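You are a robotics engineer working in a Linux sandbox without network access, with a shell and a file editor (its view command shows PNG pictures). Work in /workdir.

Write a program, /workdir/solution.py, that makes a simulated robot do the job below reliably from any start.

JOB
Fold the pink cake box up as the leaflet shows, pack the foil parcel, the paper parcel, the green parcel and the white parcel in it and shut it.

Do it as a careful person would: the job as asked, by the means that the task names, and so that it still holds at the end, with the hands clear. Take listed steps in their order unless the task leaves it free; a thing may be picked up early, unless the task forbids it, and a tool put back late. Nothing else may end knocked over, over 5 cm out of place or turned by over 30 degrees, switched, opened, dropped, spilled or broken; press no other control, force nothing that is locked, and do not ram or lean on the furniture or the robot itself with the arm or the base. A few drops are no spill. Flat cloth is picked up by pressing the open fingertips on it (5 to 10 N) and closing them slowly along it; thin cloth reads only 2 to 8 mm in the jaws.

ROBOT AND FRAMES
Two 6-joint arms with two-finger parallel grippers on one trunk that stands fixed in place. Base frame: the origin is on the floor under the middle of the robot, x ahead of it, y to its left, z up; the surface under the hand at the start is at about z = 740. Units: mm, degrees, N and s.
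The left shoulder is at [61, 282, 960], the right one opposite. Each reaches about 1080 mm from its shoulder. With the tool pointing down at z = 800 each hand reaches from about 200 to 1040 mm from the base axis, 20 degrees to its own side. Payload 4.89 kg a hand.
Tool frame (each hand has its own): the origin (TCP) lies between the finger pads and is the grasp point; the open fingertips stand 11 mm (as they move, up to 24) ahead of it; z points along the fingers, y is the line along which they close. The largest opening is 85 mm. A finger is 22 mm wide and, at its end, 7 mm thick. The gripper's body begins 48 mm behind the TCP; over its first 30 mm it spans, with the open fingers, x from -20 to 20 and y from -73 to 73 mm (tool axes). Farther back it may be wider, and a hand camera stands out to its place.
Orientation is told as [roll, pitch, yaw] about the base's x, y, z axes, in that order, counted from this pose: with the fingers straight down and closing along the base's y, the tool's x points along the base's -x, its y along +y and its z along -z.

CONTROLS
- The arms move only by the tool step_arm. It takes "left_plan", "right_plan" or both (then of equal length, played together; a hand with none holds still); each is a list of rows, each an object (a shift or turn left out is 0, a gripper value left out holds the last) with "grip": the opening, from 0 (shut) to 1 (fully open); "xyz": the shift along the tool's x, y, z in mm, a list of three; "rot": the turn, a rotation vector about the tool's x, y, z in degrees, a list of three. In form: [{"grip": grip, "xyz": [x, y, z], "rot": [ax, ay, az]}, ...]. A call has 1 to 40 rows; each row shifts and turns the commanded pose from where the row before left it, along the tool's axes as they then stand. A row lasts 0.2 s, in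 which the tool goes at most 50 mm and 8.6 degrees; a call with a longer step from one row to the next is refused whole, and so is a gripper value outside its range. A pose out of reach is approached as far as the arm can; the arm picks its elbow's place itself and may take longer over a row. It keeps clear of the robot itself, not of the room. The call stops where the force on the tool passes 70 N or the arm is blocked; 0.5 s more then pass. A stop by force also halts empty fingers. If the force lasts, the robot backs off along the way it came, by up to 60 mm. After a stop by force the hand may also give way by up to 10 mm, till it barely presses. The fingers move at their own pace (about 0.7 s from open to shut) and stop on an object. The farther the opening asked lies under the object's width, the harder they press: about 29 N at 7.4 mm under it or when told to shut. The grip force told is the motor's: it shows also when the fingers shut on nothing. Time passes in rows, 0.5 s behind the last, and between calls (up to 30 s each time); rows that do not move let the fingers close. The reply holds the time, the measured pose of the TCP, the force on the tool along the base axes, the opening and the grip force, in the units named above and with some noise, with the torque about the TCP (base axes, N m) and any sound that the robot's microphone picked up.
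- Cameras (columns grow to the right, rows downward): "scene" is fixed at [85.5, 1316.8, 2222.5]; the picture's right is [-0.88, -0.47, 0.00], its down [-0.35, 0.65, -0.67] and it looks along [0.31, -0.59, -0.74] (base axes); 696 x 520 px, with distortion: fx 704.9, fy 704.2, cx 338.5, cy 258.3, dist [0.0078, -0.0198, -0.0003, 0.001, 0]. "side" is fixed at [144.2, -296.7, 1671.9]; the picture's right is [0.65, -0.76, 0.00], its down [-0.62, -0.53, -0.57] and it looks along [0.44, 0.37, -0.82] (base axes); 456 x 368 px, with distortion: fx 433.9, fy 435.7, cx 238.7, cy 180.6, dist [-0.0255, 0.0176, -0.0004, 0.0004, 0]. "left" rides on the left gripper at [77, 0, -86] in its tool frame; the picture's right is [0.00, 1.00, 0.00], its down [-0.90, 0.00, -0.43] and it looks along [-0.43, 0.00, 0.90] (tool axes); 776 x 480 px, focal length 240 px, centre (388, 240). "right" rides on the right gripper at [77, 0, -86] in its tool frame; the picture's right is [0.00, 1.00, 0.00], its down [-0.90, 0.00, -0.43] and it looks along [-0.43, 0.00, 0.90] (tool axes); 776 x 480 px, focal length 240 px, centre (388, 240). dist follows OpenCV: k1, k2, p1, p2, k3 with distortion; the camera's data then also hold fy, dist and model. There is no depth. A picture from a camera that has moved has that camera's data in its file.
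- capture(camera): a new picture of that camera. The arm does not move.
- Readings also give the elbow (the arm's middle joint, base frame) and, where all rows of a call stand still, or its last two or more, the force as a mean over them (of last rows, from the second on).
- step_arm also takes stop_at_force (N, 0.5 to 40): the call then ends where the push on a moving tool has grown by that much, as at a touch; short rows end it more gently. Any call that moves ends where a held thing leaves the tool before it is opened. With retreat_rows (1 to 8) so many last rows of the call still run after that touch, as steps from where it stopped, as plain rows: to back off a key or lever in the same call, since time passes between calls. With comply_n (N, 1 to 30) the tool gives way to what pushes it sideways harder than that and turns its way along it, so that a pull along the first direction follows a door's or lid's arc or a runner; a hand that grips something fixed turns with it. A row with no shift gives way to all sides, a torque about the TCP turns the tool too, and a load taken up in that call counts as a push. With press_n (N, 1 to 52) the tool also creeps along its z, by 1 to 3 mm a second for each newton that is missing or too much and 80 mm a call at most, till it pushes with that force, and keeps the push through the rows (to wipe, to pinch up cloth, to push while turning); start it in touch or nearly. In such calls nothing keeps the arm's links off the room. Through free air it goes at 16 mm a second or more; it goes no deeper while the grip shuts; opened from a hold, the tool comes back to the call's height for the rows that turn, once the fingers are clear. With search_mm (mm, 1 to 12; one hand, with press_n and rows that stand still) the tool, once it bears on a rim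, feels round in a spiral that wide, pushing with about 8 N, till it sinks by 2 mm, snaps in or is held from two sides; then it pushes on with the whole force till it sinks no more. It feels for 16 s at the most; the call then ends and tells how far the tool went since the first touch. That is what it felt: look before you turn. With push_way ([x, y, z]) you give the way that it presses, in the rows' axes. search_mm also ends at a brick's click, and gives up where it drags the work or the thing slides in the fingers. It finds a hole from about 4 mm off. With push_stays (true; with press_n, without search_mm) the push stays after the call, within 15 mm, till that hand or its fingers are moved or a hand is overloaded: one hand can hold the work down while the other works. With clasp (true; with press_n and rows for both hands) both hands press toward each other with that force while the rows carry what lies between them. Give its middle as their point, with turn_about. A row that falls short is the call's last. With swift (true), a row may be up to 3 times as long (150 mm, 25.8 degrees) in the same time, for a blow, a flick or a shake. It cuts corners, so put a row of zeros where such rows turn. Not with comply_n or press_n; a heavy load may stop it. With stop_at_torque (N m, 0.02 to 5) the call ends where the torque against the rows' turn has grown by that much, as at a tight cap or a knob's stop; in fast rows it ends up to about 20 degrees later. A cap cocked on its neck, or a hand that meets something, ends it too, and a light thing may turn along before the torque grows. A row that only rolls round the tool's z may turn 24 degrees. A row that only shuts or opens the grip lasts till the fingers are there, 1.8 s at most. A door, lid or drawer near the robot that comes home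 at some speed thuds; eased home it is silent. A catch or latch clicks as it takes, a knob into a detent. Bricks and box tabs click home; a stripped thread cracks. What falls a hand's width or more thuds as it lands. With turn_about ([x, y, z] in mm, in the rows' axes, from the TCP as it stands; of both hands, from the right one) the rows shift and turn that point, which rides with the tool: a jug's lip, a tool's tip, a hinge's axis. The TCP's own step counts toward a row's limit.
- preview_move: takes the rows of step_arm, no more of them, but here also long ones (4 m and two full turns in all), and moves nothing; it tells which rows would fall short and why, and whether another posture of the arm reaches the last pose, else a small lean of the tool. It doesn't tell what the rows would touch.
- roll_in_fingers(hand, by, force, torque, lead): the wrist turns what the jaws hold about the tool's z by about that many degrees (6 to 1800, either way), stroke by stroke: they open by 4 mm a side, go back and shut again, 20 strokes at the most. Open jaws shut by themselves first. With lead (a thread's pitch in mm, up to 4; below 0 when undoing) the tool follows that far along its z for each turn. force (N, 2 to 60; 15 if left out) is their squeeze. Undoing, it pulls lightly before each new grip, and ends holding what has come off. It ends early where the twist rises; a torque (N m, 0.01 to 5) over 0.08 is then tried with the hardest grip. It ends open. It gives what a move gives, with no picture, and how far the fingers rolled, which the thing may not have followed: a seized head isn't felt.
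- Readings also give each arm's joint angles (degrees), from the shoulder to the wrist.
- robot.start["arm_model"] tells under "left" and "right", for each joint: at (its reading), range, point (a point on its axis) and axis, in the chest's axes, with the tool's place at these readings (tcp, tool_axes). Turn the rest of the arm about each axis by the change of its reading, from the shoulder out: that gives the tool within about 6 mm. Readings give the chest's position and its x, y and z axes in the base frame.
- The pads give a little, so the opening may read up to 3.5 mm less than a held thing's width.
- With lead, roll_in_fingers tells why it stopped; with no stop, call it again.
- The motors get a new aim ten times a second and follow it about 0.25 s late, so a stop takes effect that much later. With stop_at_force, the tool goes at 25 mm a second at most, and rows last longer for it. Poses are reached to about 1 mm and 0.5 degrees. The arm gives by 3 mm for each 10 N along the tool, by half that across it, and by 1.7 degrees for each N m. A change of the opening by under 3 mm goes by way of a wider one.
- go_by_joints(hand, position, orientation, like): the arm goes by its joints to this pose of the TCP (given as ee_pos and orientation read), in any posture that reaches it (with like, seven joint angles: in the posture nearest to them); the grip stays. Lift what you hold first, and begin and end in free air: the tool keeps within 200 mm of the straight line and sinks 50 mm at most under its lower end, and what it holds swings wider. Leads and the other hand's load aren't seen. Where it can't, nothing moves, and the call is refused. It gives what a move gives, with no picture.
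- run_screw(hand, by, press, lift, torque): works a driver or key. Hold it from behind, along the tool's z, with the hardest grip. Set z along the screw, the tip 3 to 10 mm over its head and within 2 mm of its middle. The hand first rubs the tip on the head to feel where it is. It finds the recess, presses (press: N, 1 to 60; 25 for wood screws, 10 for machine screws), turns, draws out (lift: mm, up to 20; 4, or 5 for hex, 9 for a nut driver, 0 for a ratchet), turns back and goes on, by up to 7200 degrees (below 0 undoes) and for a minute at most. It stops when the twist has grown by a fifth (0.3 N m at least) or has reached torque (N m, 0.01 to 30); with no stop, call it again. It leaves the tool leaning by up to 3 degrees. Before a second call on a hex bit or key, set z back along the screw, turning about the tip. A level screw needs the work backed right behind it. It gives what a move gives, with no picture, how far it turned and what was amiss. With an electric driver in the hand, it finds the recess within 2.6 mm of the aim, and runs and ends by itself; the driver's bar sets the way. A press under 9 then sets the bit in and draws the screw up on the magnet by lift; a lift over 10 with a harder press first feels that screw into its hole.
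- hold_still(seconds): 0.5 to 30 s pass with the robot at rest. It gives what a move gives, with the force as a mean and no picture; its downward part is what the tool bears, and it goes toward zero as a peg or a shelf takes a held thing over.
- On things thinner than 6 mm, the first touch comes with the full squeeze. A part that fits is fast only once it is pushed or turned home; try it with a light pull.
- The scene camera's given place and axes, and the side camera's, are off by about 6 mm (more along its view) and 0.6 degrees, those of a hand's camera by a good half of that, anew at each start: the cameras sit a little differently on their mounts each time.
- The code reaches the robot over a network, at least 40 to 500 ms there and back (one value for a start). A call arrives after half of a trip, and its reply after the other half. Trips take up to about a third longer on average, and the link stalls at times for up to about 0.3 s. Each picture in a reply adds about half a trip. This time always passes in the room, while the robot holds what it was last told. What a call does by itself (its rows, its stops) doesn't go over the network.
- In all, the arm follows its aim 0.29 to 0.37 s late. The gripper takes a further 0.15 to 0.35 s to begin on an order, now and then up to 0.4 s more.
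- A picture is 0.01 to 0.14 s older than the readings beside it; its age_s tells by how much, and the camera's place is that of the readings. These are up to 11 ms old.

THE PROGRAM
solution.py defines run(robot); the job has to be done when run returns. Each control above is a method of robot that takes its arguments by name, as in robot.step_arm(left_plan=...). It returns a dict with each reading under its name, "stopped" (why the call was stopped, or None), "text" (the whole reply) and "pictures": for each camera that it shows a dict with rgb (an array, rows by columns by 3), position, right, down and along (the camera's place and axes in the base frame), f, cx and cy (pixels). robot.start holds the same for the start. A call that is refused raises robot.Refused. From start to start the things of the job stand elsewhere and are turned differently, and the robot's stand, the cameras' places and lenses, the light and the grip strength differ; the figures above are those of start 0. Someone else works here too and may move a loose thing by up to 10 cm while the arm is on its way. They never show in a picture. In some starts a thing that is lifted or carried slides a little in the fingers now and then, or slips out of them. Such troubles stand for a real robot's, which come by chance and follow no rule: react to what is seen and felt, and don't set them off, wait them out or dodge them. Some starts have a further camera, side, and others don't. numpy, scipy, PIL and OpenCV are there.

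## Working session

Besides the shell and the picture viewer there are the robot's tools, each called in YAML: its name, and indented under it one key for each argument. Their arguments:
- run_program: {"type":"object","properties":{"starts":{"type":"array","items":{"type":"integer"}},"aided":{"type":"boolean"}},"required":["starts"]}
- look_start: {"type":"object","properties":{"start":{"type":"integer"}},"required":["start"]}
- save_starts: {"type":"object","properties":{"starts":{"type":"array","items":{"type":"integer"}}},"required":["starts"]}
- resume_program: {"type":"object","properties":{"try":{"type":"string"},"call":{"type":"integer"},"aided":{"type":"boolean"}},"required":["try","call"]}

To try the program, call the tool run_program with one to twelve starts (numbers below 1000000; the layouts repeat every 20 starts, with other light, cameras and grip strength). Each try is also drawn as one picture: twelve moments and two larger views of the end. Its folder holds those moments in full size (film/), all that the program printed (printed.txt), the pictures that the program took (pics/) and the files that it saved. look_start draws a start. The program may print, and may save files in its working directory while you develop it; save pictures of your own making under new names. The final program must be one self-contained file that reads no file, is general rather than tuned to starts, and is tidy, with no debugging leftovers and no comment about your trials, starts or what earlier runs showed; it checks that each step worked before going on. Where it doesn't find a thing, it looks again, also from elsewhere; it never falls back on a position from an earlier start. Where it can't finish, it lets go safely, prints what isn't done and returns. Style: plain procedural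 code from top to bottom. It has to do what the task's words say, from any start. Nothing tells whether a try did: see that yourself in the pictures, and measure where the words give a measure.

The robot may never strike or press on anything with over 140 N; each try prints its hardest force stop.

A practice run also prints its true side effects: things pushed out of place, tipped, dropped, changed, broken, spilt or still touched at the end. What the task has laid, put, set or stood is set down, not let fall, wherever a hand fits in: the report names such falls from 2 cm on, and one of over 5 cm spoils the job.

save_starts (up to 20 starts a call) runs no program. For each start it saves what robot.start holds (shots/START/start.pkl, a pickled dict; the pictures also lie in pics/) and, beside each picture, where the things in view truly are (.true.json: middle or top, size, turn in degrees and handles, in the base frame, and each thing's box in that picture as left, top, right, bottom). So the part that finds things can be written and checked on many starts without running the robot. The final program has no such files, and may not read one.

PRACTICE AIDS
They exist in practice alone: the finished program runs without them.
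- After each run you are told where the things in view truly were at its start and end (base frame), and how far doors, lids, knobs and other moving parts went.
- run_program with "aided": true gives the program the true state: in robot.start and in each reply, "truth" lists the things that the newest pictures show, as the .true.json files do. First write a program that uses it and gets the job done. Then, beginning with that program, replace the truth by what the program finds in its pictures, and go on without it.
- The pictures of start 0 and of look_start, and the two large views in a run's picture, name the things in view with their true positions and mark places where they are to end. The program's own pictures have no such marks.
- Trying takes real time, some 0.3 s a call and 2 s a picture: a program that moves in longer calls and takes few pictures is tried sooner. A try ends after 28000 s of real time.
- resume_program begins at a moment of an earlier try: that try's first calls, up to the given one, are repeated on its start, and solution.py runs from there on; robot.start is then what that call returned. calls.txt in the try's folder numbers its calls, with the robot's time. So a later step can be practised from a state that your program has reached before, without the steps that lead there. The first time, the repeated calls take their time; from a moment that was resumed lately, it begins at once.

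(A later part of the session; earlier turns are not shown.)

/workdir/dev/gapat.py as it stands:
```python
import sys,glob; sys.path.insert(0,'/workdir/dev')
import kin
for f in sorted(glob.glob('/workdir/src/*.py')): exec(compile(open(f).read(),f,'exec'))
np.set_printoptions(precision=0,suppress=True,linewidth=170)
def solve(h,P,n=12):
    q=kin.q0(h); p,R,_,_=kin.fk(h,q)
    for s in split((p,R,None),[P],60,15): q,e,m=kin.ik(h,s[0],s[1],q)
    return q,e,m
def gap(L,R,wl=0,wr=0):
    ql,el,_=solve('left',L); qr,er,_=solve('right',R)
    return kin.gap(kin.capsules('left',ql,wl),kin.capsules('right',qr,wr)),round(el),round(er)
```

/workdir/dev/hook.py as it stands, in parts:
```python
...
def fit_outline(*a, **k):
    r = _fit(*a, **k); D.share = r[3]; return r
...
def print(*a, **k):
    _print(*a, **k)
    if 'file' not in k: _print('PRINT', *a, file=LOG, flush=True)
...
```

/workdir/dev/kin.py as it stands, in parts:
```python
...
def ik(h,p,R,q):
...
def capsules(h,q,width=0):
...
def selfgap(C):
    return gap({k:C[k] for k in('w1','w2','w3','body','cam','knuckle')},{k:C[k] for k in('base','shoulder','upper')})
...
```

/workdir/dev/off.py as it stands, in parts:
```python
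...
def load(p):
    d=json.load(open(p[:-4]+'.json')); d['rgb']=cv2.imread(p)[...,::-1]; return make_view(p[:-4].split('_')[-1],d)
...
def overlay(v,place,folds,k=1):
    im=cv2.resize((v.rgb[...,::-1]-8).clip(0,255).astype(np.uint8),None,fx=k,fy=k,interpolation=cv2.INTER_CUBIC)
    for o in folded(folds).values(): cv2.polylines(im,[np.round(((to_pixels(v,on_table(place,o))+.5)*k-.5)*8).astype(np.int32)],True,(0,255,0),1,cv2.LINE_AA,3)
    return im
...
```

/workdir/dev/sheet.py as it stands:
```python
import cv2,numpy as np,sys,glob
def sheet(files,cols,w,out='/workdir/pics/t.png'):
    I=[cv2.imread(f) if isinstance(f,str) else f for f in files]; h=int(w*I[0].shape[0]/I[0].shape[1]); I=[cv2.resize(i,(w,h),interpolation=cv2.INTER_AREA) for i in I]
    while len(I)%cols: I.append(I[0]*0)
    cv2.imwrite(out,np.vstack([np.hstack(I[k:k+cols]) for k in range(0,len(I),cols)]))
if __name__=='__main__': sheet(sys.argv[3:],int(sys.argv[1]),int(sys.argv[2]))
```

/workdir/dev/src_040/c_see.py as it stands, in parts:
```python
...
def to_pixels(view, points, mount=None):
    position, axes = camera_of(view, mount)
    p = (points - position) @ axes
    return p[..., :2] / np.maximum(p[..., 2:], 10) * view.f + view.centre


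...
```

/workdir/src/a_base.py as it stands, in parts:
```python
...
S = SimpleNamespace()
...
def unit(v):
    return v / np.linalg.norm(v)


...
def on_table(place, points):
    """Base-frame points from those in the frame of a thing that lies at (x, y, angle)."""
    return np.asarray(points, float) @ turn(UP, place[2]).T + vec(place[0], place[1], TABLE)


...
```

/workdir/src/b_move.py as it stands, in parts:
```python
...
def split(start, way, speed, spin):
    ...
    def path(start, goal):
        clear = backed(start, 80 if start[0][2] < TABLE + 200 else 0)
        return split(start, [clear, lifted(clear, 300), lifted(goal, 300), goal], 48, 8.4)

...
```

```bash
cd /workdir; cat > dev/calib.py <<'EOF'
import sys,pickle,re,collections; sys.path.insert(0,'/workdir/dev')
from gapat import *
D=[d for r in('3','6') for d in pickle.load(open(f'/workdir/runs/042_start{r}/prev.pkl','rb'))]
out=[]; why=collections.Counter()
for d in D:
    F=[(int(m[2]),m[1],m[3],float(m[4]),float(m[5])) for m in re.finditer(r'(left|right) hand would fall short: row (\d+)[^(]*\(row \d+: ([^;]*); short by ([\d.]+) mm and ([\d.]+)',d['text'])]
    if not F: why['free']+=1; continue
    k,h,w,short,deg=min(F); why[w]+=1
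    if k<6: why['early']+=1; continue
    Q={}
    for hh,way in d['ways'].items():
        q=np.array(d['joints'][hh])[kin.IDX]; P=way[:k]
        if hh==d['mover']:
            e=unit(way[k-1][0]-way[k-2][0]); P=way[:4]+[(way[k-1][0]-e*short,way[k-1][1],None)]
        else: P=way[:4]
        for s in split(d['start'][hh],P,80,20): q,err,m=kin.ik(hh,s[0],s[1],q)
        Q[hh]=q
    out.append((w,h,d['mover'],Q,short,deg))
print(why); pickle.dump(out,open('/workdir/dev/bound.pkl','wb'))
EOF
python3 dev/calib.py; python3 - <<'EOF'
import sys,pickle,collections; sys.path.insert(0,'/workdir/dev')
import kin, numpy as np
G=collections.defaultdict(list)
for w,h,m,Q,short,deg in pickle.load(open('/workdir/dev/bound.pkl','rb')):
    C={k:kin.capsules(k,Q[k],85) for k in Q}
    if 'other arm' in w:
        g=kin.gap(C['left'],C['right']); G[tuple(sorted(g[1:]))].append(round(g[0]))
    else:
        g=kin.selfgap(C[m]); G[(w,m)+g[1:]].append(round(g[0]))
for k,v in sorted(G.items(),key=lambda kv:-len(kv[1])): print(k,sorted(v))
EOF
```

```text
Counter({'the arm would meet the other arm': 254, 'free': 90, "the arm would meet the robot's body": 57, 'joint 3 at its end (1 is at the shoulder)': 39, 'early': 27})
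('w2', 'w3') [-7, -6, -6, -6, -6, -6, -6, -5, -5, -5, -4, -2, -1, -1, -1, 0, 1, 1, 2, 3, 3, 3, 4, 5, 6, 7, 11, 11]
('cam', 'w3') [-50, -42, -37, -37, -34, -25, -22, -17, -16, -14, -13, -11, -10, -10, -9, -8, -7, -7, -5, -5, -1, 1, 4, 5, 9]
('w3', 'w3') [-6, -5, -3, -3, -2, 0, 2, 2, 3, 3, 4, 4, 5, 5, 5, 5, 6, 6, 6, 7, 8, 9, 10, 11]
('knuckle', 'w3') [-27, -23, -22, -17, -7, -3, -2, -2, -2, -2, -1, -1, 0, 0, 1, 2, 3, 3, 4, 5, 5, 8, 9]
("the arm would meet the robot's body", 'right', 'w2', 'upper') [63, 88, 140, 148, 148, 190, 194, 211, 217, 217, 227, 228, 235, 242, 243, 251, 254, 255, 262, 269, 273]
('w1', 'w3') [-8, -7, -6, -6, -6, -5, -5, -4, -1, 3, 3, 6, 8, 16]
('body', 'cam') [-54, -53, -47, -42, -42, -37, -36, -33, -28, -17, -16, -10, -9]
('f-1', 'w3') [-24, -7, -6, -5, -3, 3, 4, 4, 5, 7, 13, 14]
("the arm would meet the robot's body", 'left', 'w2', 'upper') [21, 22, 24, 27, 28, 30, 30, 31, 31, 112, 175, 197]
('body', 'knuckle') [-54, -48, -45, -41, -40, -40, -37, -30, -26, -18, -14]
('joint 3 at its end (1 is at the shoulder)', 'right', 'w2', 'upper') [279, 279, 279, 279, 279, 279, 280, 281, 282, 282, 283]
('body', 'body') [-68, -51, -44, -39, -39, -37, -36, -28]
('f1', 'w3') [-36, -17, -6, 0, 4, 4, 15, 18]
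('knuckle', 'w2') [-1, 0, 3, 3, 6, 6, 7, 18]
("the arm would meet the robot's body", 'left', 'w1', 'base') [23, 24, 25, 26, 29, 29, 30, 51]
('knuckle', 'w1') [-1, 0, 7, 11, 12, 25, 28]
('f1', 'w2') [3, 3, 4, 4, 5, 7, 11]
('body', 'w3') [-27, -18, 12, 14, 16, 26]
('shoulder', 'w3') [25, 25, 26, 28, 28, 30]
('joint 3 at its end (1 is at the shoulder)', 'right', 'knuckle', 'upper') [185, 232, 247, 261, 282]
('body', 'f1') [-34, -30, -27, -24, -11]
('knuckle', 'knuckle') [-35, -30, -20, -15, -9]
('cam', 'knuckle') [-29, -7, -6, -2, 4]
('joint 3 at its end (1 is at the shoulder)', 'right', 'cam', 'upper') [226, 244, 254, 256, 273]
('f-1', 'w2') [0, 4, 4, 4]
("the arm would meet the robot's body", 'left', 'w3', 'upper') [30, 35, 86, 141]
('upper', 'w3') [0, 20, 20, 29]
('cam', 'w2') [-11, -11, 0]
('f1', 'w1') [1, 3, 24]
('cam', 'f1') [-12, -6, 0]
('w1', 'w2') [24, 28, 29]
('elbow', 'w3') [32, 37]
('body', 'w2') [15, 20]
('body', 'f-1') [-29, -18]
('fore', 'w3') [15, 29]
('cam', 'w1') [11, 16]
("the arm would meet the robot's body", 'right', 'w3', 'upper') [23, 226]
('upper', 'w2') [20]
('f-1', 'w1') [28]
('w1', 'w1') [36]
('cam', 'cam') [-3]
('cam', 'f-1') [-8]
('f-1', 'fore') [16]
('f1', 'fore') [5]
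('knuckle', 'upper') [3]
('cam', 'shoulder') [13]
("the arm would meet the robot's body", 'left', 'knuckle', 'shoulder') [43]
```

```bash
cd /workdir; python3 - <<'EOF'
import sys,pickle,collections; sys.path.insert(0,'/workdir/dev')
import kin, numpy as np
np.set_printoptions(precision=0,suppress=True)
for w,h,m,Q,short,deg in pickle.load(open('/workdir/dev/bound.pkl','rb')):
    if 'body' in w:
        C=kin.capsules(m,Q[m],85); g=kin.selfgap(C)
        if g[0]>45:
            x,k,p=min(((e[0]-c[2],k,tuple(e)) for k,c in C.items() if k not in('base','shoulder','upper','elbow') for e in c[:2]))
            print(m,k,round(x),np.array(p),end=' | ')
EOF
```

```text
right w1 -58 [ -14.   42. 1000.] | right w2 -54 [ -12.  -73. 1015.] | right w2 -55 [ -13.  -65. 1115.] | right w2 37 [  79. -134.  870.] | right w2 -36 [  6.   2. 974.] | right w2 22 [  64.   65. 1042.] | left w2 168 [210. 220. 815.] | right w2 63 [105. -43. 917.] | right w2 25 [  67. -203. 1001.] | right fore 131 [ 173. -199. 1305.] | right w2 -58 [-16.  12. 997.] | right w2 -24 [  18.   -5. 1004.] | right cam 70 [ 92. 176. 890.] | left w2 -59 [ -17.   87. 1114.] | right w2 46 [ 88.  83. 951.] | left w2 65 [ 107.  162. 1023.] | right w2 -59 [ -17.   -7. 1177.] | right w2 40 [ 82. -15. 923.] | right w2 55 [  97. -124.  910.] | right w2 164 [206.  -4. 820.] | left w2 58 [100.  85. 938.] | right w2 21 [ 63. -63. 977.] | right w2 68 [110.   8. 920.] | left w2 145 [187. 161. 841.] | right w2 10 [  52. -126.  961.] | left w2 19 [ 61. 216. 884.] | right w2 7 [  49. -178.  971.] | right w2 37 [ 79. -42. 871.] | 
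```

```bash
cd /workdir; cat >> dev/off.py <<'EOF'
import pickle
def looks(run):
    f=open(f'/workdir/runs/{run}/looks.pkl','rb'); L=[]
    while True:
        try: L.append(pickle.load(f))
        except EOFError: break
    caps=sorted({n for l in L for n,c in l['pics']}); files=[p for p in sorted(glob.glob(f'/workdir/runs/{run}/pics/*.png'),key=lambda p:int(p.split('/')[-1].split('_')[0])) if '/000' not in p]
    m=dict(zip(caps,files))
    for l in L: l['files']=[m[n] for n,c in l['pics']]; l['call']=l['pics'][-1][0] if l['pics'] else -1
    return L
def tfolds(l):
    f=dict(l['after'][1]); f.update({n:l['T'][n]['now'] for n in f if n in l['T'] and 'now' in l['T'][n]}); return f
EOF
python3 - <<'EOF'
import sys; sys.path.insert(0,'/workdir/dev')
from off import *
L=looks('041_start5'); l=[l for l in L if l['name']=='look' and l['call']>245][0]; print(l['call'],l['mount'],l['place'],l['after'][0])
S.mount=l['mount']; V=[load(f) for f in l['files']]; F=tfolds(l)
for vs in ([V[0]],[V[1]],V): print(fit_outline(vs,l['place'],F,['lid','back wall'])[0]-l['place'])
ims=[]
for v in V:
    im=overlay(v,l['place'],F,4); m=cv2.resize(v.pink,None,fx=4,fy=4,interpolation=cv2.INTER_NEAREST); c,_=cv2.findContours(m,cv2.RETR_LIST,cv2.CHAIN_APPROX_NONE); cv2.drawContours(im,c,-1,(255,128,0),1)
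    p=(to_pixels(v,on_table(l['place'],(30,0,60)))*4).astype(int); ims.append(im[max(0,p[1]-420):max(0,p[1]-420)+840,p[0]-480:p[0]+480])
sheet(ims,2,900)
EOF
```

```text
250 {'left': array([-2.6 ,  1.2 ,  3.37, -0.05, -0.03, -0.19]), 'right': array([ 2.17,  0.4 ,  0.41,  0.11, -0.15,  0.04])} [465.11 160.38  10.16] [465.6  157.49  10.55]
[ 1.71 -2.04  0.35]
[ 1.09 -3.11  0.15]
[ 1.38 -2.55  0.4 ]
```

View /workdir/pics/t.png

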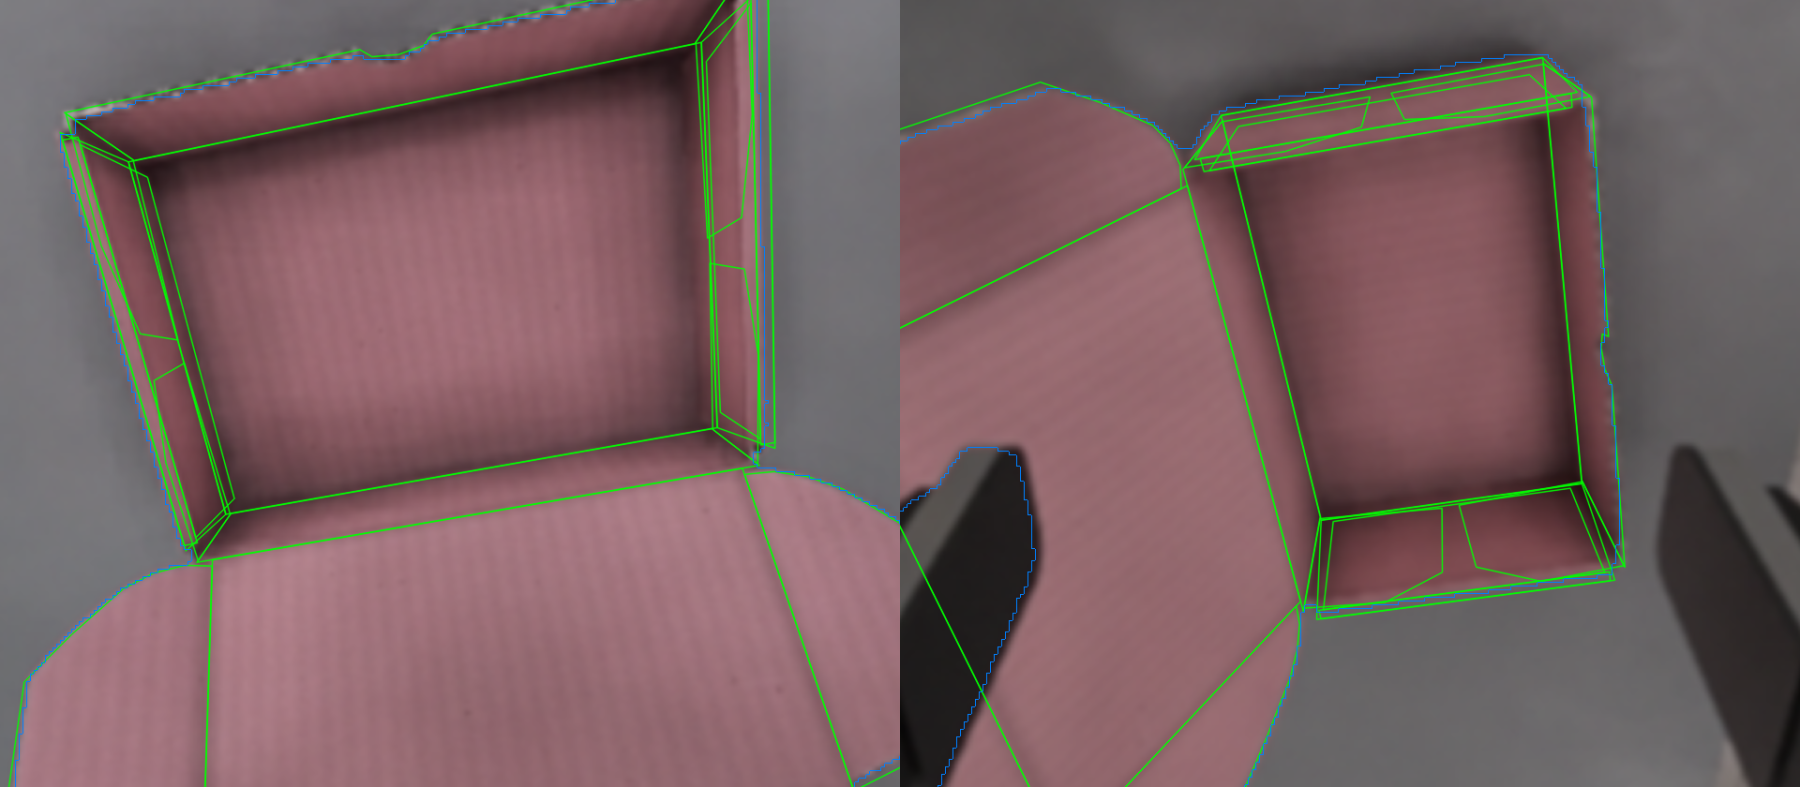

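```bash
cd /workdir && wc -l src/* && cat mk && cat src/a_base.py src/b_move.py
```

```text
  123 src/a_base.py
  175 src/b_move.py
  113 src/c_see.py
   59 src/d_room.py
   72 src/e_look.py
  336 src/f_fold.py
  147 src/g_pack.py
   92 src/h_run.py
 1117 total
#!/usr/bin/env python3
"""mk final | mk [truth] [stop=K] [from=RUN:K]"""
import sys, glob, pickle, base64, zlib
src = ''.join(open(f).read() for f in sorted(glob.glob('/workdir/src/*.py')))
A = dict((a.split('=') + [''])[:2] for a in sys.argv[1:])
if 'final' not in A:
    resume, n = None, 0
    if 'from' in A:
        run, k = A['from'].split(':'); f = open(glob.glob(f'/workdir/runs/{run}*/states.pkl')[0], 'rb')
        while True:
            kk, n, what, state, T = pickle.load(f)
            if kk == int(k): break
        resume = (kk, base64.b64encode(zlib.compress(pickle.dumps((state, T)))).decode()); print('resume at call', n, what)
    src += f"\n\nFROM, USE_TRUTH, STOP = {n}, {'truth' in A}, {A.get('stop')}\nRESUME = {resume!r}\n" + open('/workdir/dev/hook.py').read()
open('/workdir/solution.py', 'w').write(src)
"""Folds the pink cake box, packs the four parcels and shuts it.

Box frame: the origin lies on the table under the middle of the box's floor, u points
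toward the lid, v to the left of that and z up. A side is +1 (left) or -1 (right).
"""
import contextlib
import re
from types import SimpleNamespace

import cv2
import numpy as np
from scipy.ndimage import map_coordinates
from scipy.optimize import least_squares, minimize
from scipy.spatial.transform import Rotation

TABLE = 740.0
UP = np.array([0.0, 0.0, 1.0])
DOWNWARD = np.diag([-1.0, 1.0, -1.0])
HAND = {1: 'left', -1: 'right'}
EAR_IN = 65

S = SimpleNamespace()


class Trouble(Exception):
    """A step went wrong, and may be tried again."""


class GiveUp(Exception):
    """The job cannot be finished."""


# ---------------------------------------------------------------- geometry

def vec(*parts):
    return np.array(parts, float)


def sin(degrees):
    return np.sin(np.radians(degrees))


def cos(degrees):
    return np.cos(np.radians(degrees))


def unit(v):
    return v / np.linalg.norm(v)


def turn(axis, degrees):
    x, y, z = unit(vec(*axis))
    k = np.array([[0, -z, y], [z, 0, -x], [-y, x, 0]])
    return np.eye(3) + sin(degrees) * k + (1 - cos(degrees)) * k @ k


def wrap(angle, period=360):
    return (angle + period / 2) % period - period / 2


def on_table(place, points):
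    """Base-frame points from those in the frame of a thing that lies at (x, y, angle)."""
    return np.asarray(points, float) @ turn(UP, place[2]).T + vec(place[0], place[1], TABLE)


def in_frame(place, points):
    return (np.asarray(points, float) - vec(place[0], place[1], TABLE)) @ turn(UP, place[2])


# ---------------------------------------------------------------- the card

def cut_blank():
    """The panels as they lie flat: name -> (parent, point on the crease, outward way, outline)."""
    def mirrored(half):
        return half + [(u, -v) for u, v in reversed(half)]

    panels = {
        'floor': (None, None, None, mirrored([(-66, 105.8), (66, 105.8)])),
        'front wall': ('floor', (-66, 0), (-1, 0), mirrored([(-118, 0.1), (-121, 8), (-129, 11), (-129, 103.5), (-66, 103.5)])),
        'back wall': ('floor', (66, 0), (1, 0), mirrored([(66, 103.5), (130, 103.5)])),
        'lid': ('back wall', (130, 0), (1, 0), mirrored([(130, 97.5), (259.6, 97.5)])),
        'flap': ('lid', (259.6, 0), (1, 0), mirrored([(259.6, 94), (301, 94), (310, 91.6), (316.6, 85), (319, 76)])),
    }
    ear = [(67.5, 103.5), (128, 103.5), (128, 140), (112, 165.5), (67.5, 165.5)]
    wing = [(133, 97.5), (134, 107.5), (139, 118), (147, 127.5), (168, 142.5), (188, 155), (237, 155), (257, 97.5)]
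    for s, side in HAND.items():
        for name, parent, crease, outline in (
                ('front ear', 'front wall', 103.5, [(-u, v) for u, v in ear]),
                ('back ear', 'back wall', 103.5, ear),
                ('outer wall', 'floor', 105.8, [(-66, 105.8), (66, 105.8), (66, 169.7), (-66, 169.7)]),
                ('wall top', side + ' outer wall', 169.7, [(-64, 169.7), (64, 169.7), (64, 174.6), (-64, 174.6)]),
                ('inner wall', side + ' wall top', 174.6, [(-62, 174.6), (62, 174.6), (60, 237.5), (-60, 237.5)]),
                ('wing', 'lid', 97.5, wing)):
            panels[f'{side} {name}'] = (parent, (0, s * crease), (0, s), [(u, s * v) for u, v in outline])
    return panels


PANELS = cut_blank()
OUTLINES = {name: np.array([(u, v, 0.9) for u, v in panel[3]]) for name, panel in PANELS.items()}


def folded(folds, points=OUTLINES):
    """Where the panels' points come to lie, in the box frame, with the creases at these angles."""
    frames = {'floor': (np.eye(3), np.zeros(3))}
    for name, (parent, crease, outward, _) in PANELS.items():
        if parent:
            axes, shift = frames[parent]
            bend = turn((outward[1], -outward[0], 0), folds.get(name, 0))
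            pivot = vec(*crease, 0.9)
            frames[name] = (axes @ bend, shift + axes @ (pivot - bend @ pivot))
    return {name: p @ frames[name][0].T + frames[name][1] for name, p in points.items()}


def along_outline(corners, step):
    """Points along a closed outline."""
    points = []
    for a, b in zip(corners, np.roll(corners, -1, axis=0)):
        count = max(1, int(np.linalg.norm(b - a) / step))
        points += [a + (b - a) * (k + 0.5) / count for k in range(count)]
    return np.array(points)


RIMS = {name: along_outline(outline, 5) for name, outline in OUTLINES.items()}


# ---------------------------------------------------------------- moving the hands
# A pose is (TCP, tool axes, opening in mm or None), in the base frame.

def tool(yaw=0, to_u=0, to_v=0):
    """Tool axes with the fingers down, turned by yaw, the hand then leaning toward +u and +v."""
    lean = np.hypot(to_u, to_v)
    return (turn((-to_v, to_u, 0), lean) if lean else np.eye(3)) @ turn(UP, yaw) @ DOWNWARD


def pointing(fingers, camera_side):
    z = unit(fingers)
    x = unit(camera_side - z * (camera_side @ z))
    return np.array([x, np.cross(z, x), z]).T


def tips(opening):
    """How far the fingertips stand ahead of the TCP."""
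    return np.interp(opening, [0, 20, 40, 60, 85], [24, 23.3, 21.3, 17.8, 11])


def pose(tip, axes, opening=None, ahead=24, place=None):
    """The pose that brings the fingertips to a point, with point and axes in the box frame."""
    place = S.place if place is None else place
    axes = turn(UP, place[2]) @ axes
    return on_table(place, tip) - axes[:, 2] * ahead, axes, opening


def shifted(old, shift=(0, 0, 0), opening=None):
    return old[0] + turn(UP, S.place[2]) @ vec(*shift), old[1], opening


def backed(old, distance, opening=None):
    return old[0] - old[1][:, 2] * distance, old[1], opening


def lifted(old, height):
    return vec(*old[0][:2], max(old[0][2], TABLE + height)), old[1], old[2]


def measured(hand):
    axes = Rotation.from_euler('xyz', S.reply[hand + '_orientation'], degrees=True).as_matrix() @ DOWNWARD
    return vec(*S.reply[hand + '_ee_pos']), axes, None


def opening_of(hand):
    return S.reply[hand + '_width']


def tip_of(hand):
    position, axes, _ = measured(hand)
    return in_frame(S.place, position + axes[:, 2] * tips(opening_of(hand)))


def split(start, way, speed, spin):
    steps = []
    for old, new in zip([start] + way, way):
        twist = Rotation.from_matrix(old[1].T @ new[1]).as_rotvec(degrees=True)
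        count = int(np.ceil(max(1, np.linalg.norm(new[0] - old[0]) / speed, np.linalg.norm(twist) / spin)))
        for part in np.arange(1, count + 1) / count:
            axes = old[1] @ Rotation.from_rotvec(twist * part, degrees=True).as_matrix()
            steps.append((old[0] + (new[0] - old[0]) * part, axes, new[2]))
    return steps


def rows_for(hand, steps):
    rows = []
    for old, new in zip([S.aim[hand]] + steps, steps):
        rows.append({'xyz': (old[1].T @ (new[0] - old[0])).tolist(),
                     'rot': Rotation.from_matrix(old[1].T @ new[1]).as_rotvec(degrees=True).tolist()})
        if new[2] is not None:
            rows[-1]['grip'] = float(np.clip(new[2] / 85, 0, 1))
    return rows


def send(steps, **options):
    """One call of step_arm. Keeps track of the commanded poses; tells why the call ended early, if it did."""
    try:
        S.reply = S.robot.step_arm(**{hand + '_plan': rows_for(hand, steps[hand]) for hand in steps}, **options)
    except S.robot.Refused as refusal:
        raise Trouble(f'a move was refused ({refusal})')
    text = S.reply['text']
    S.clicks += sum(line.count('click') for line in text.splitlines() if 'heard' in line)
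    stop = 'out of reach' if 'out of reach' in text else 'touch' if 'as much as was asked' in text else S.reply['stopped']
    for hand, way in steps.items():
        position, axes, _ = measured(hand)
        if stop == 'touch':
            position, axes, _ = min(split(S.aim[hand], way, 0.25, 8), key=lambda step: np.linalg.norm(step[0] - position))
        elif not stop:
            position, axes = position if 'press_n' in options else way[-1][0], way[-1][1]
        S.aim[hand] = position, axes, None
    return stop


def move(hand, way, speed=45, spin=8, carrying=False, **options):
    """Takes a hand through poses, by so many mm and degrees a row. Tells whether a touch ended it."""
    if hand in S.pressed and not options:
        # A press leaves the commanded pose deeper than the hand: read it anew, slowly and in free air.
        S.pressed.remove(hand)
        move(hand, way[:1] + [shifted(way[0], UP * rise) for rise in (0.5, 1, 1.5)], speed, spin)
        S.aim[hand], way = (measured(hand)[0], S.aim[hand][1], None), way[1:]
    steps = split(S.aim[hand], way, speed, spin)
    while steps:
        sent, steps = steps[:40], steps[40:]
        stop = send({hand: sent}, **options)
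        if stop == 'touch':
            return True
        if stop and 'held thing left' in S.reply['text'] and not carrying:
            row = int(re.search(r'stopped in row (\d+)', S.reply['text'])[1])
            steps = split(S.aim[hand], sent[row - 1:] + steps, speed, spin)
        elif stop:
            raise Trouble(f'the {hand} hand was stopped: {stop}')
    return False


def press(hand, direction, force, way=None, speed=3, **options):
    """Pushes along a direction of the box frame, standing still or through some poses."""
    push_way = S.aim[hand][1].T @ turn(UP, S.place[2]) @ direction
    S.pressed.add(hand)
    move(hand, way or [S.aim[hand]] * 4, speed, press_n=force, push_way=push_way.tolist(), **options)


def grip(hand, opening):
    move(hand, [shifted(S.aim[hand], opening=opening)] * 4)


def wait(seconds):
    S.reply = S.robot.hold_still(seconds=seconds)


def reach(hand, goal, height, speed=45):
    """Up to a height over the table, across, and down to a pose."""
    move(hand, [lifted(S.aim[hand], height), lifted(goal, height), goal], speed)


def hold_down(hand, spot, axes, force, opening=0):
    """Pins the card to the table; the push stays while the other hand works."""
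    low = 11 * np.sqrt(1 - axes[2, 2] ** 2)
    reach(hand, pose((*spot, low + 10), axes, opening, tips(opening)), 150)
    if not move(hand, [pose((*spot, low - 6), axes, opening, tips(opening))], speed=1, stop_at_force=3):
        raise Trouble('the card was not felt')
    press(hand, -UP, force, push_stays=True)


def back_off(hand):
    """Lets go of any card and draws the fingers out the way that they point."""
    if 1 < opening_of(hand) < 15:
        move(hand, [shifted(S.aim[hand], opening=28)] * 4, stop_at_force=40)
    move(hand, [backed(S.aim[hand], 80)], speed=25)


def let_go():
    for hand in sorted(HAND.values(), key=lambda hand: hand in S.pressed):
        if hand in S.pressed or 1 < opening_of(hand) < 15:
            try:
                back_off(hand)
            except Trouble as trouble:
                print(f'While letting go: {trouble}')


def travel(goals):
    """Both hands go high over the table to their poses, or else to their resting places; at once if they can."""
    def path(start, goal):
        clear = backed(start, 80 if start[0][2] < TABLE + 200 else 0)
        return split(start, [clear, lifted(clear, 300), lifted(goal, 300), goal], 48, 8.4)

    resting = {hand: (vec(440, 240 + s * 420, TABLE + 360), DOWNWARD, 85) for s, hand in HAND.items() if hand not in goals}
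    ways = {hand: [S.aim[hand]] * 4 * (hand in goals) + path(S.aim[hand], goal) for hand, goal in {**resting, **goals}.items()}
    count = max(map(len, ways.values())) + 1
    for first in range(0, count, 40):
        if send({hand: (way + way[-1:] * count)[first:min(count, first + 40)] for hand, way in ways.items()}):
            for hand, way in ways.items():
                reach(hand, way[-1], 300)
            return
```

```bash
cd /workdir && cat src/c_see.py src/d_room.py src/e_look.py
```

```text
# ---------------------------------------------------------------- pictures

# Half of the open gripper as its own camera sees it: pixels from the middle column, and rows.
OPEN_GRIPPER = [(0, 392), (85, 392), (76, 330), (76, 272), (108, 272), (166, 330), (258, 350), (380, 480)]


def make_view(hand, picture):
    """A hand camera's picture, with the maps that the fits below work on."""
    rgb = cv2.GaussianBlur(picture['rgb'].astype(np.float32), (0, 0), 0.7) + 8
    red, green, blue = rgb.transpose(2, 0, 1)
    tint = (red - green) / (red + green) - 0.7 * np.maximum((green - blue) / (green + blue), -0.03)
    pink = cv2.morphologyEx((tint > 0.095).astype(np.uint8), cv2.MORPH_CLOSE, np.ones((3, 3), np.uint8))
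    hidden = np.ones_like(pink)
    hidden[3:-3, 3:-3] = 0
    cv2.fillPoly(hidden, [np.array([(picture['cx'] + s * dx, y) for s in (-1, 1) for dx, y in OPEN_GRIPPER[::s]], np.int32)], 1)
    depth = cv2.distanceTransform(1 - pink, cv2.DIST_L2, 5) - cv2.distanceTransform(pink, cv2.DIST_L2, 5) + pink - 0.5
    return SimpleNamespace(
        hand=hand, rgb=rgb, shade=np.log(rgb).transpose(2, 0, 1).copy(), pink=pink, hidden=hidden, depth=cv2.GaussianBlur(depth, (0, 0), 0.8),
        votes=(2.0 * pink - 1).astype(np.float32) * (1 - hidden),
        position=vec(*picture['position']), axes=np.array([picture[k] for k in ('right', 'down', 'along')], float).T,
        f=picture['f'], centre=vec(picture['cx'], picture['cy']))


def camera_of(view, mount=None):
    """The camera's place and axes, with the error of its mount taken out."""
    mount = S.mount[view.hand] if mount is None else mount
    return view.position + view.axes @ mount[:3], view.axes @ Rotation.from_rotvec(mount[3:], degrees=True).as_matrix()


def to_pixels(view, points, mount=None):
    position, axes = camera_of(view, mount)
    p = (points - position) @ axes
    return p[..., :2] / np.maximum(p[..., 2:], 10) * view.f + view.centre


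def to_plane(view, pixels, z):
    position, axes = camera_of(view)
    rays = np.c_[(pixels - view.centre) / view.f, np.ones(len(pixels))] @ axes.T
    return position + rays * ((z - position[2]) / np.minimum(rays[:, 2], -0.05))[:, None]


def sample(image, pixels, outside=0.0):
    return map_coordinates(image, pixels.T[::-1], order=1, cval=outside, output=float)


def draw_box(view, place, folds):
    mask = np.zeros(view.pink.shape, np.uint8)
    for outline in folded(folds).values():
        cv2.fillPoly(mask, [np.round(to_pixels(view, on_table(place, outline)) * 8).astype(np.int32)], 1, shift=3)
    return mask


def pink_covered(views, place, folds):
    """Pink pixels less others under the box, as it would show."""
    return sum(cv2.sumElems(view.votes * draw_box(view, place, folds))[0] for view in views)


def skyline(view, place, folds):
    """For each panel, the points of its rim that lie on the box's visible outline."""
    inner = cv2.erode(draw_box(view, place, folds), np.ones((5, 5), np.uint8))
    points = {}
    for name, rim in folded(folds, RIMS).items():
        pixels = to_pixels(view, on_table(place, rim))
        points[name] = RIMS[name][(sample(inner, pixels) < 0.2) & (sample(view.hidden, pixels, 1) < 0.1)]
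    return points


def fit_outline(views, place, folds, loose=(), mounts=()):
    """Draws the box's outline onto the pictures. The creases and camera mounts named may give too.

    Returns the place, the folds, the mounts and the share of the outline that was found."""
    def unpack(x):
        bent = dict(folds, **dict(zip(loose, x[3:])))
        moved = dict(S.mount, **dict(zip(mounts, x[3 + len(loose):].reshape(-1, 6))))
        return x[:3], bent, moved

    def misses(x):
        at, bent, moved = unpack(x)
        gaps = []
        for view, points in zip(views, skylines):
            rim = on_table(at, np.vstack(list(folded(bent, points).values())))
            gaps.append(sample(view.depth, to_pixels(view, rim, moved[view.hand]), 30))
        return np.concatenate(gaps)

    def cost(x):
        gaps = misses(x)
        return np.r_[np.sign(gaps) * reach * np.sqrt(np.log1p((gaps / reach) ** 2)), (x - first) / spread]

    first = x = np.concatenate([place, [folds.get(name, 0) for name in loose]] + [S.mount[hand] for hand in mounts])
    spread = np.array([50, 50, 20] + [4] * len(loose) + [1.5, 1.5, 1.5, 0.15, 0.15, 0.15] * len(mounts))
    for reach in (6, 2.5, 1):
        skylines = [skyline(view, *unpack(x)[:2]) for view in views]
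        x = x + least_squares(lambda d: cost(x + d), np.zeros(len(x)), diff_step=None, max_nfev=15).x
    gaps = misses(x)
    return (*unpack(x), np.sum(abs(gaps) < 2) / max(len(gaps), 60))


def search_box(view, folds):
    """The best place for the box over the greatest pink patch on the table, or None."""
    count, blobs, stats, middles = cv2.connectedComponentsWithStats(cv2.morphologyEx(view.pink, cv2.MORPH_OPEN, np.ones((7, 7), np.uint8)))
    best = (0, None)
    for blob in np.argsort(-stats[1:, cv2.CC_STAT_AREA])[:2] + 1:
        middle = to_plane(view, np.argwhere(blobs == blob)[::7, ::-1], TABLE).mean(axis=0)
        for angle in range(-180, 180, 10):
            place = vec(*middle[:2], angle)
            for _ in range(2):
                shown = np.argwhere(draw_box(view, place, folds)[::3, ::3] > view.hidden[::3, ::3]) * 3
                if len(shown):
                    place[:2] += (middle - to_plane(view, shown[:, ::-1], TABLE).mean(axis=0))[:2]
            best = max(best, (pink_covered([view], place, folds), place), key=lambda found: found[0])
    return best[1]


# ---------------------------------------------------------------- room on the table

CELL = 4
CELLS = np.stack(np.meshgrid(np.arange(160, 1040, CELL), np.arange(-400, 800, CELL), TABLE, indexing='ij'), axis=-1)[:, :, 0]


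def map_table(views):
    """The table's front edge as a line, and for each cell how far off the nearest other thing stands."""
    marked, seen = np.zeros((2, *CELLS.shape[:2]))
    for view in views:
        shade = np.log(cv2.GaussianBlur(view.rgb, (0, 0), 1))
        slope = np.hypot(*np.gradient(shade, axis=(0, 1))).max(axis=2)
        unseen = view.hidden | cv2.dilate(draw_box(view, S.place, S.folds) & view.pink, np.ones((9, 9), np.uint8))
        pixels = to_pixels(view, CELLS.reshape(-1, 3))
        shown = sample(unseen, pixels, 1).reshape(seen.shape) < 0.1
        rough = shown & (sample(slope, pixels).reshape(seen.shape) > 0.03)
        marked += shown * cv2.dilate(rough.astype(np.uint8), np.ones((3, 3), np.uint8))
        seen += shown
    blocked = marked > 0.7 * seen

    x, y = CELLS[..., 0], CELLS[..., 1]
    lines = [(slant, x0) for slant in np.arange(-0.12, 0.13, 0.01) for x0 in range(170, 430, CELL)]
    front = max(lines, key=lambda line: np.sum(blocked & (abs(x - np.polyval(line, y)) < CELL)))
    blocked &= x > np.polyval(front, y) + 16
    _, blobs, stats, _ = cv2.connectedComponentsWithStats(blocked.astype(np.uint8))
    blocked &= stats[blobs, cv2.CC_STAT_AREA] > 40
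    return front, CELL * cv2.distanceTransform((~blocked).astype(np.uint8), cv2.DIST_L2, 5)


def crowding(place, points):
    """How hard these points of the box frame come up against other things."""
    cells = (on_table(place, points) - CELLS[0, 0])[:, :2] / CELL
    return np.sum(np.maximum(0, 14 - sample(S.room, cells[:, ::-1])) ** 2) / 10


def footprint(*hand_spots):
    rim = np.vstack(list(folded(S.folds, RIMS).values()))
    return np.vstack([rim[rim[:, 2] < 45]] + [[(u + du, v + dv, 0) for du in range(-20, 21, 5) for dv in (-10, 0)] for u, v in hand_spots])


def free_place(wish, points):
    """The place nearest to the wished one where these points of the box frame have room."""
    offsets = [vec(dx, dy, da) for dx in range(-20, 21, 10) for dy in range(-80, 81, 10) for da in range(-10, 11, 5)]
    return wish + min(offsets, key=lambda d: crowding(wish + d, points) + np.linalg.norm(d * (2, 1, 4)))


def free_route(start, goal):
    """Places from here to there, bowed as far as it takes to get the card past other things."""
    def route(bow):
        def middle(place):
            return np.r_[on_table(place, (70, 0, 0))[:2], place[2]]
        line = [middle(start) + k * (middle(goal) - middle(start)) + bow * min(1, 4 * k, 4 - 4 * k) for k in np.linspace(0, 1, 25)]
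        return [np.r_[on_table(place, (-70, 0, 0))[:2], place[2]] for place in line]

    points = footprint()
    bows = [vec(dx, dy, 0) for dx in range(-100, 61, 20) for dy in range(-60, 61, 15)]
    return route(min(bows, key=lambda bow: np.mean([crowding(place, points) for place in route(bow)]) + np.linalg.norm(bow) / 3))


# ---------------------------------------------------------------- looking at the box

def snap(hand):
    return make_view(hand, S.robot.capture(camera=hand)['pictures'][hand])


def view_from(hand, x, y, height, yaw):
    """A picture taken with the hand's camera at this height over a point of the table."""
    axes = tool(yaw)
    travel({hand: (vec(x, y, TABLE + height) - axes @ vec(77, 0, -86), axes, 85)})
    return snap(hand)


def wide_views(offset):
    return [view_from('right', x + offset, y, 490, yaw) for x, y, yaw in ((430, 0, 0), (540, 0, 90), (660, 100, 170))]


def find_box(views, folds):
    guesses = [guess for guess in (search_box(view, folds) for view in views) if guess is not None]
    return max(guesses, key=lambda guess: pink_covered(views, guess, folds), default=None)


def survey():
    """Finds the flat blank, and by it the errors of the camera mounts; then maps the table."""
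    for offset in (0, 60, -40):
        views = wide_views(offset)
        place = find_box(views, S.folds)
        if place is None:
            continue
        x, y, _ = on_table(place, (70, 0, 0))
        views += [view_from('left', x - 110, y, 470, 0), view_from('left', min(x, 560), y + 110, 450, -90)]
        travel({})
        place, _, mount, share = fit_outline(views, place, S.folds, mounts=('left', 'right'))
        if share > 0.55:
            S.place, S.mount = vec(*place[:2], wrap(place[2] - 45) + 45), mount
            S.front, S.room = map_table(views)
            return
    raise GiveUp('the flat box was not found')


def measure_box(views, place, creases):
    """Tries every angle for the creases in doubt, then fits the whole outline."""
    def merit(name, angle):
        return pink_covered(views, place, {**folds, name: angle}) - abs(angle - S.folds[name])

    folds = dict(S.folds)
    loose = [name for name in ('front wall', 'back wall', 'lid', 'flap', 'left outer wall', 'right outer wall') if folds[name]]
    for _ in range(2):
        place, folds, _, _ = fit_outline(views, place, folds, loose)
        for name in creases:
            folds[name] = max([folds[name], *range(-60 if name == 'lid' else -30 if 'ear' in name else 0, 121, 6)], key=lambda angle: merit(name, angle))
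    place, folds, _, share = fit_outline(views, place, folds, sorted({*loose, *creases}))
    return place, folds, share


def look(creases=()):
    """Finds the box anew, first where it should be, and measures the creases named."""
    x, y, _ = on_table(S.place, (30, 0, 0))
    views = [view_from('left', x - 30, y, 400, 0), view_from('right', x, y - 190, 370, 90)]
    place, folds, share = measure_box(views, S.place, creases)
    for offset in (0, 60):
        if share < 0.55:
            views = views + wide_views(offset)
            guess = find_box(views, S.folds)
            if guess is not None:
                place, folds, share = measure_box(views, guess, creases)
    if share < 0.55:
        raise GiveUp('the box was not found again')
    S.place, S.folds = vec(*place[:2], wrap(place[2] - 45) + 45), folds
    travel({})
```

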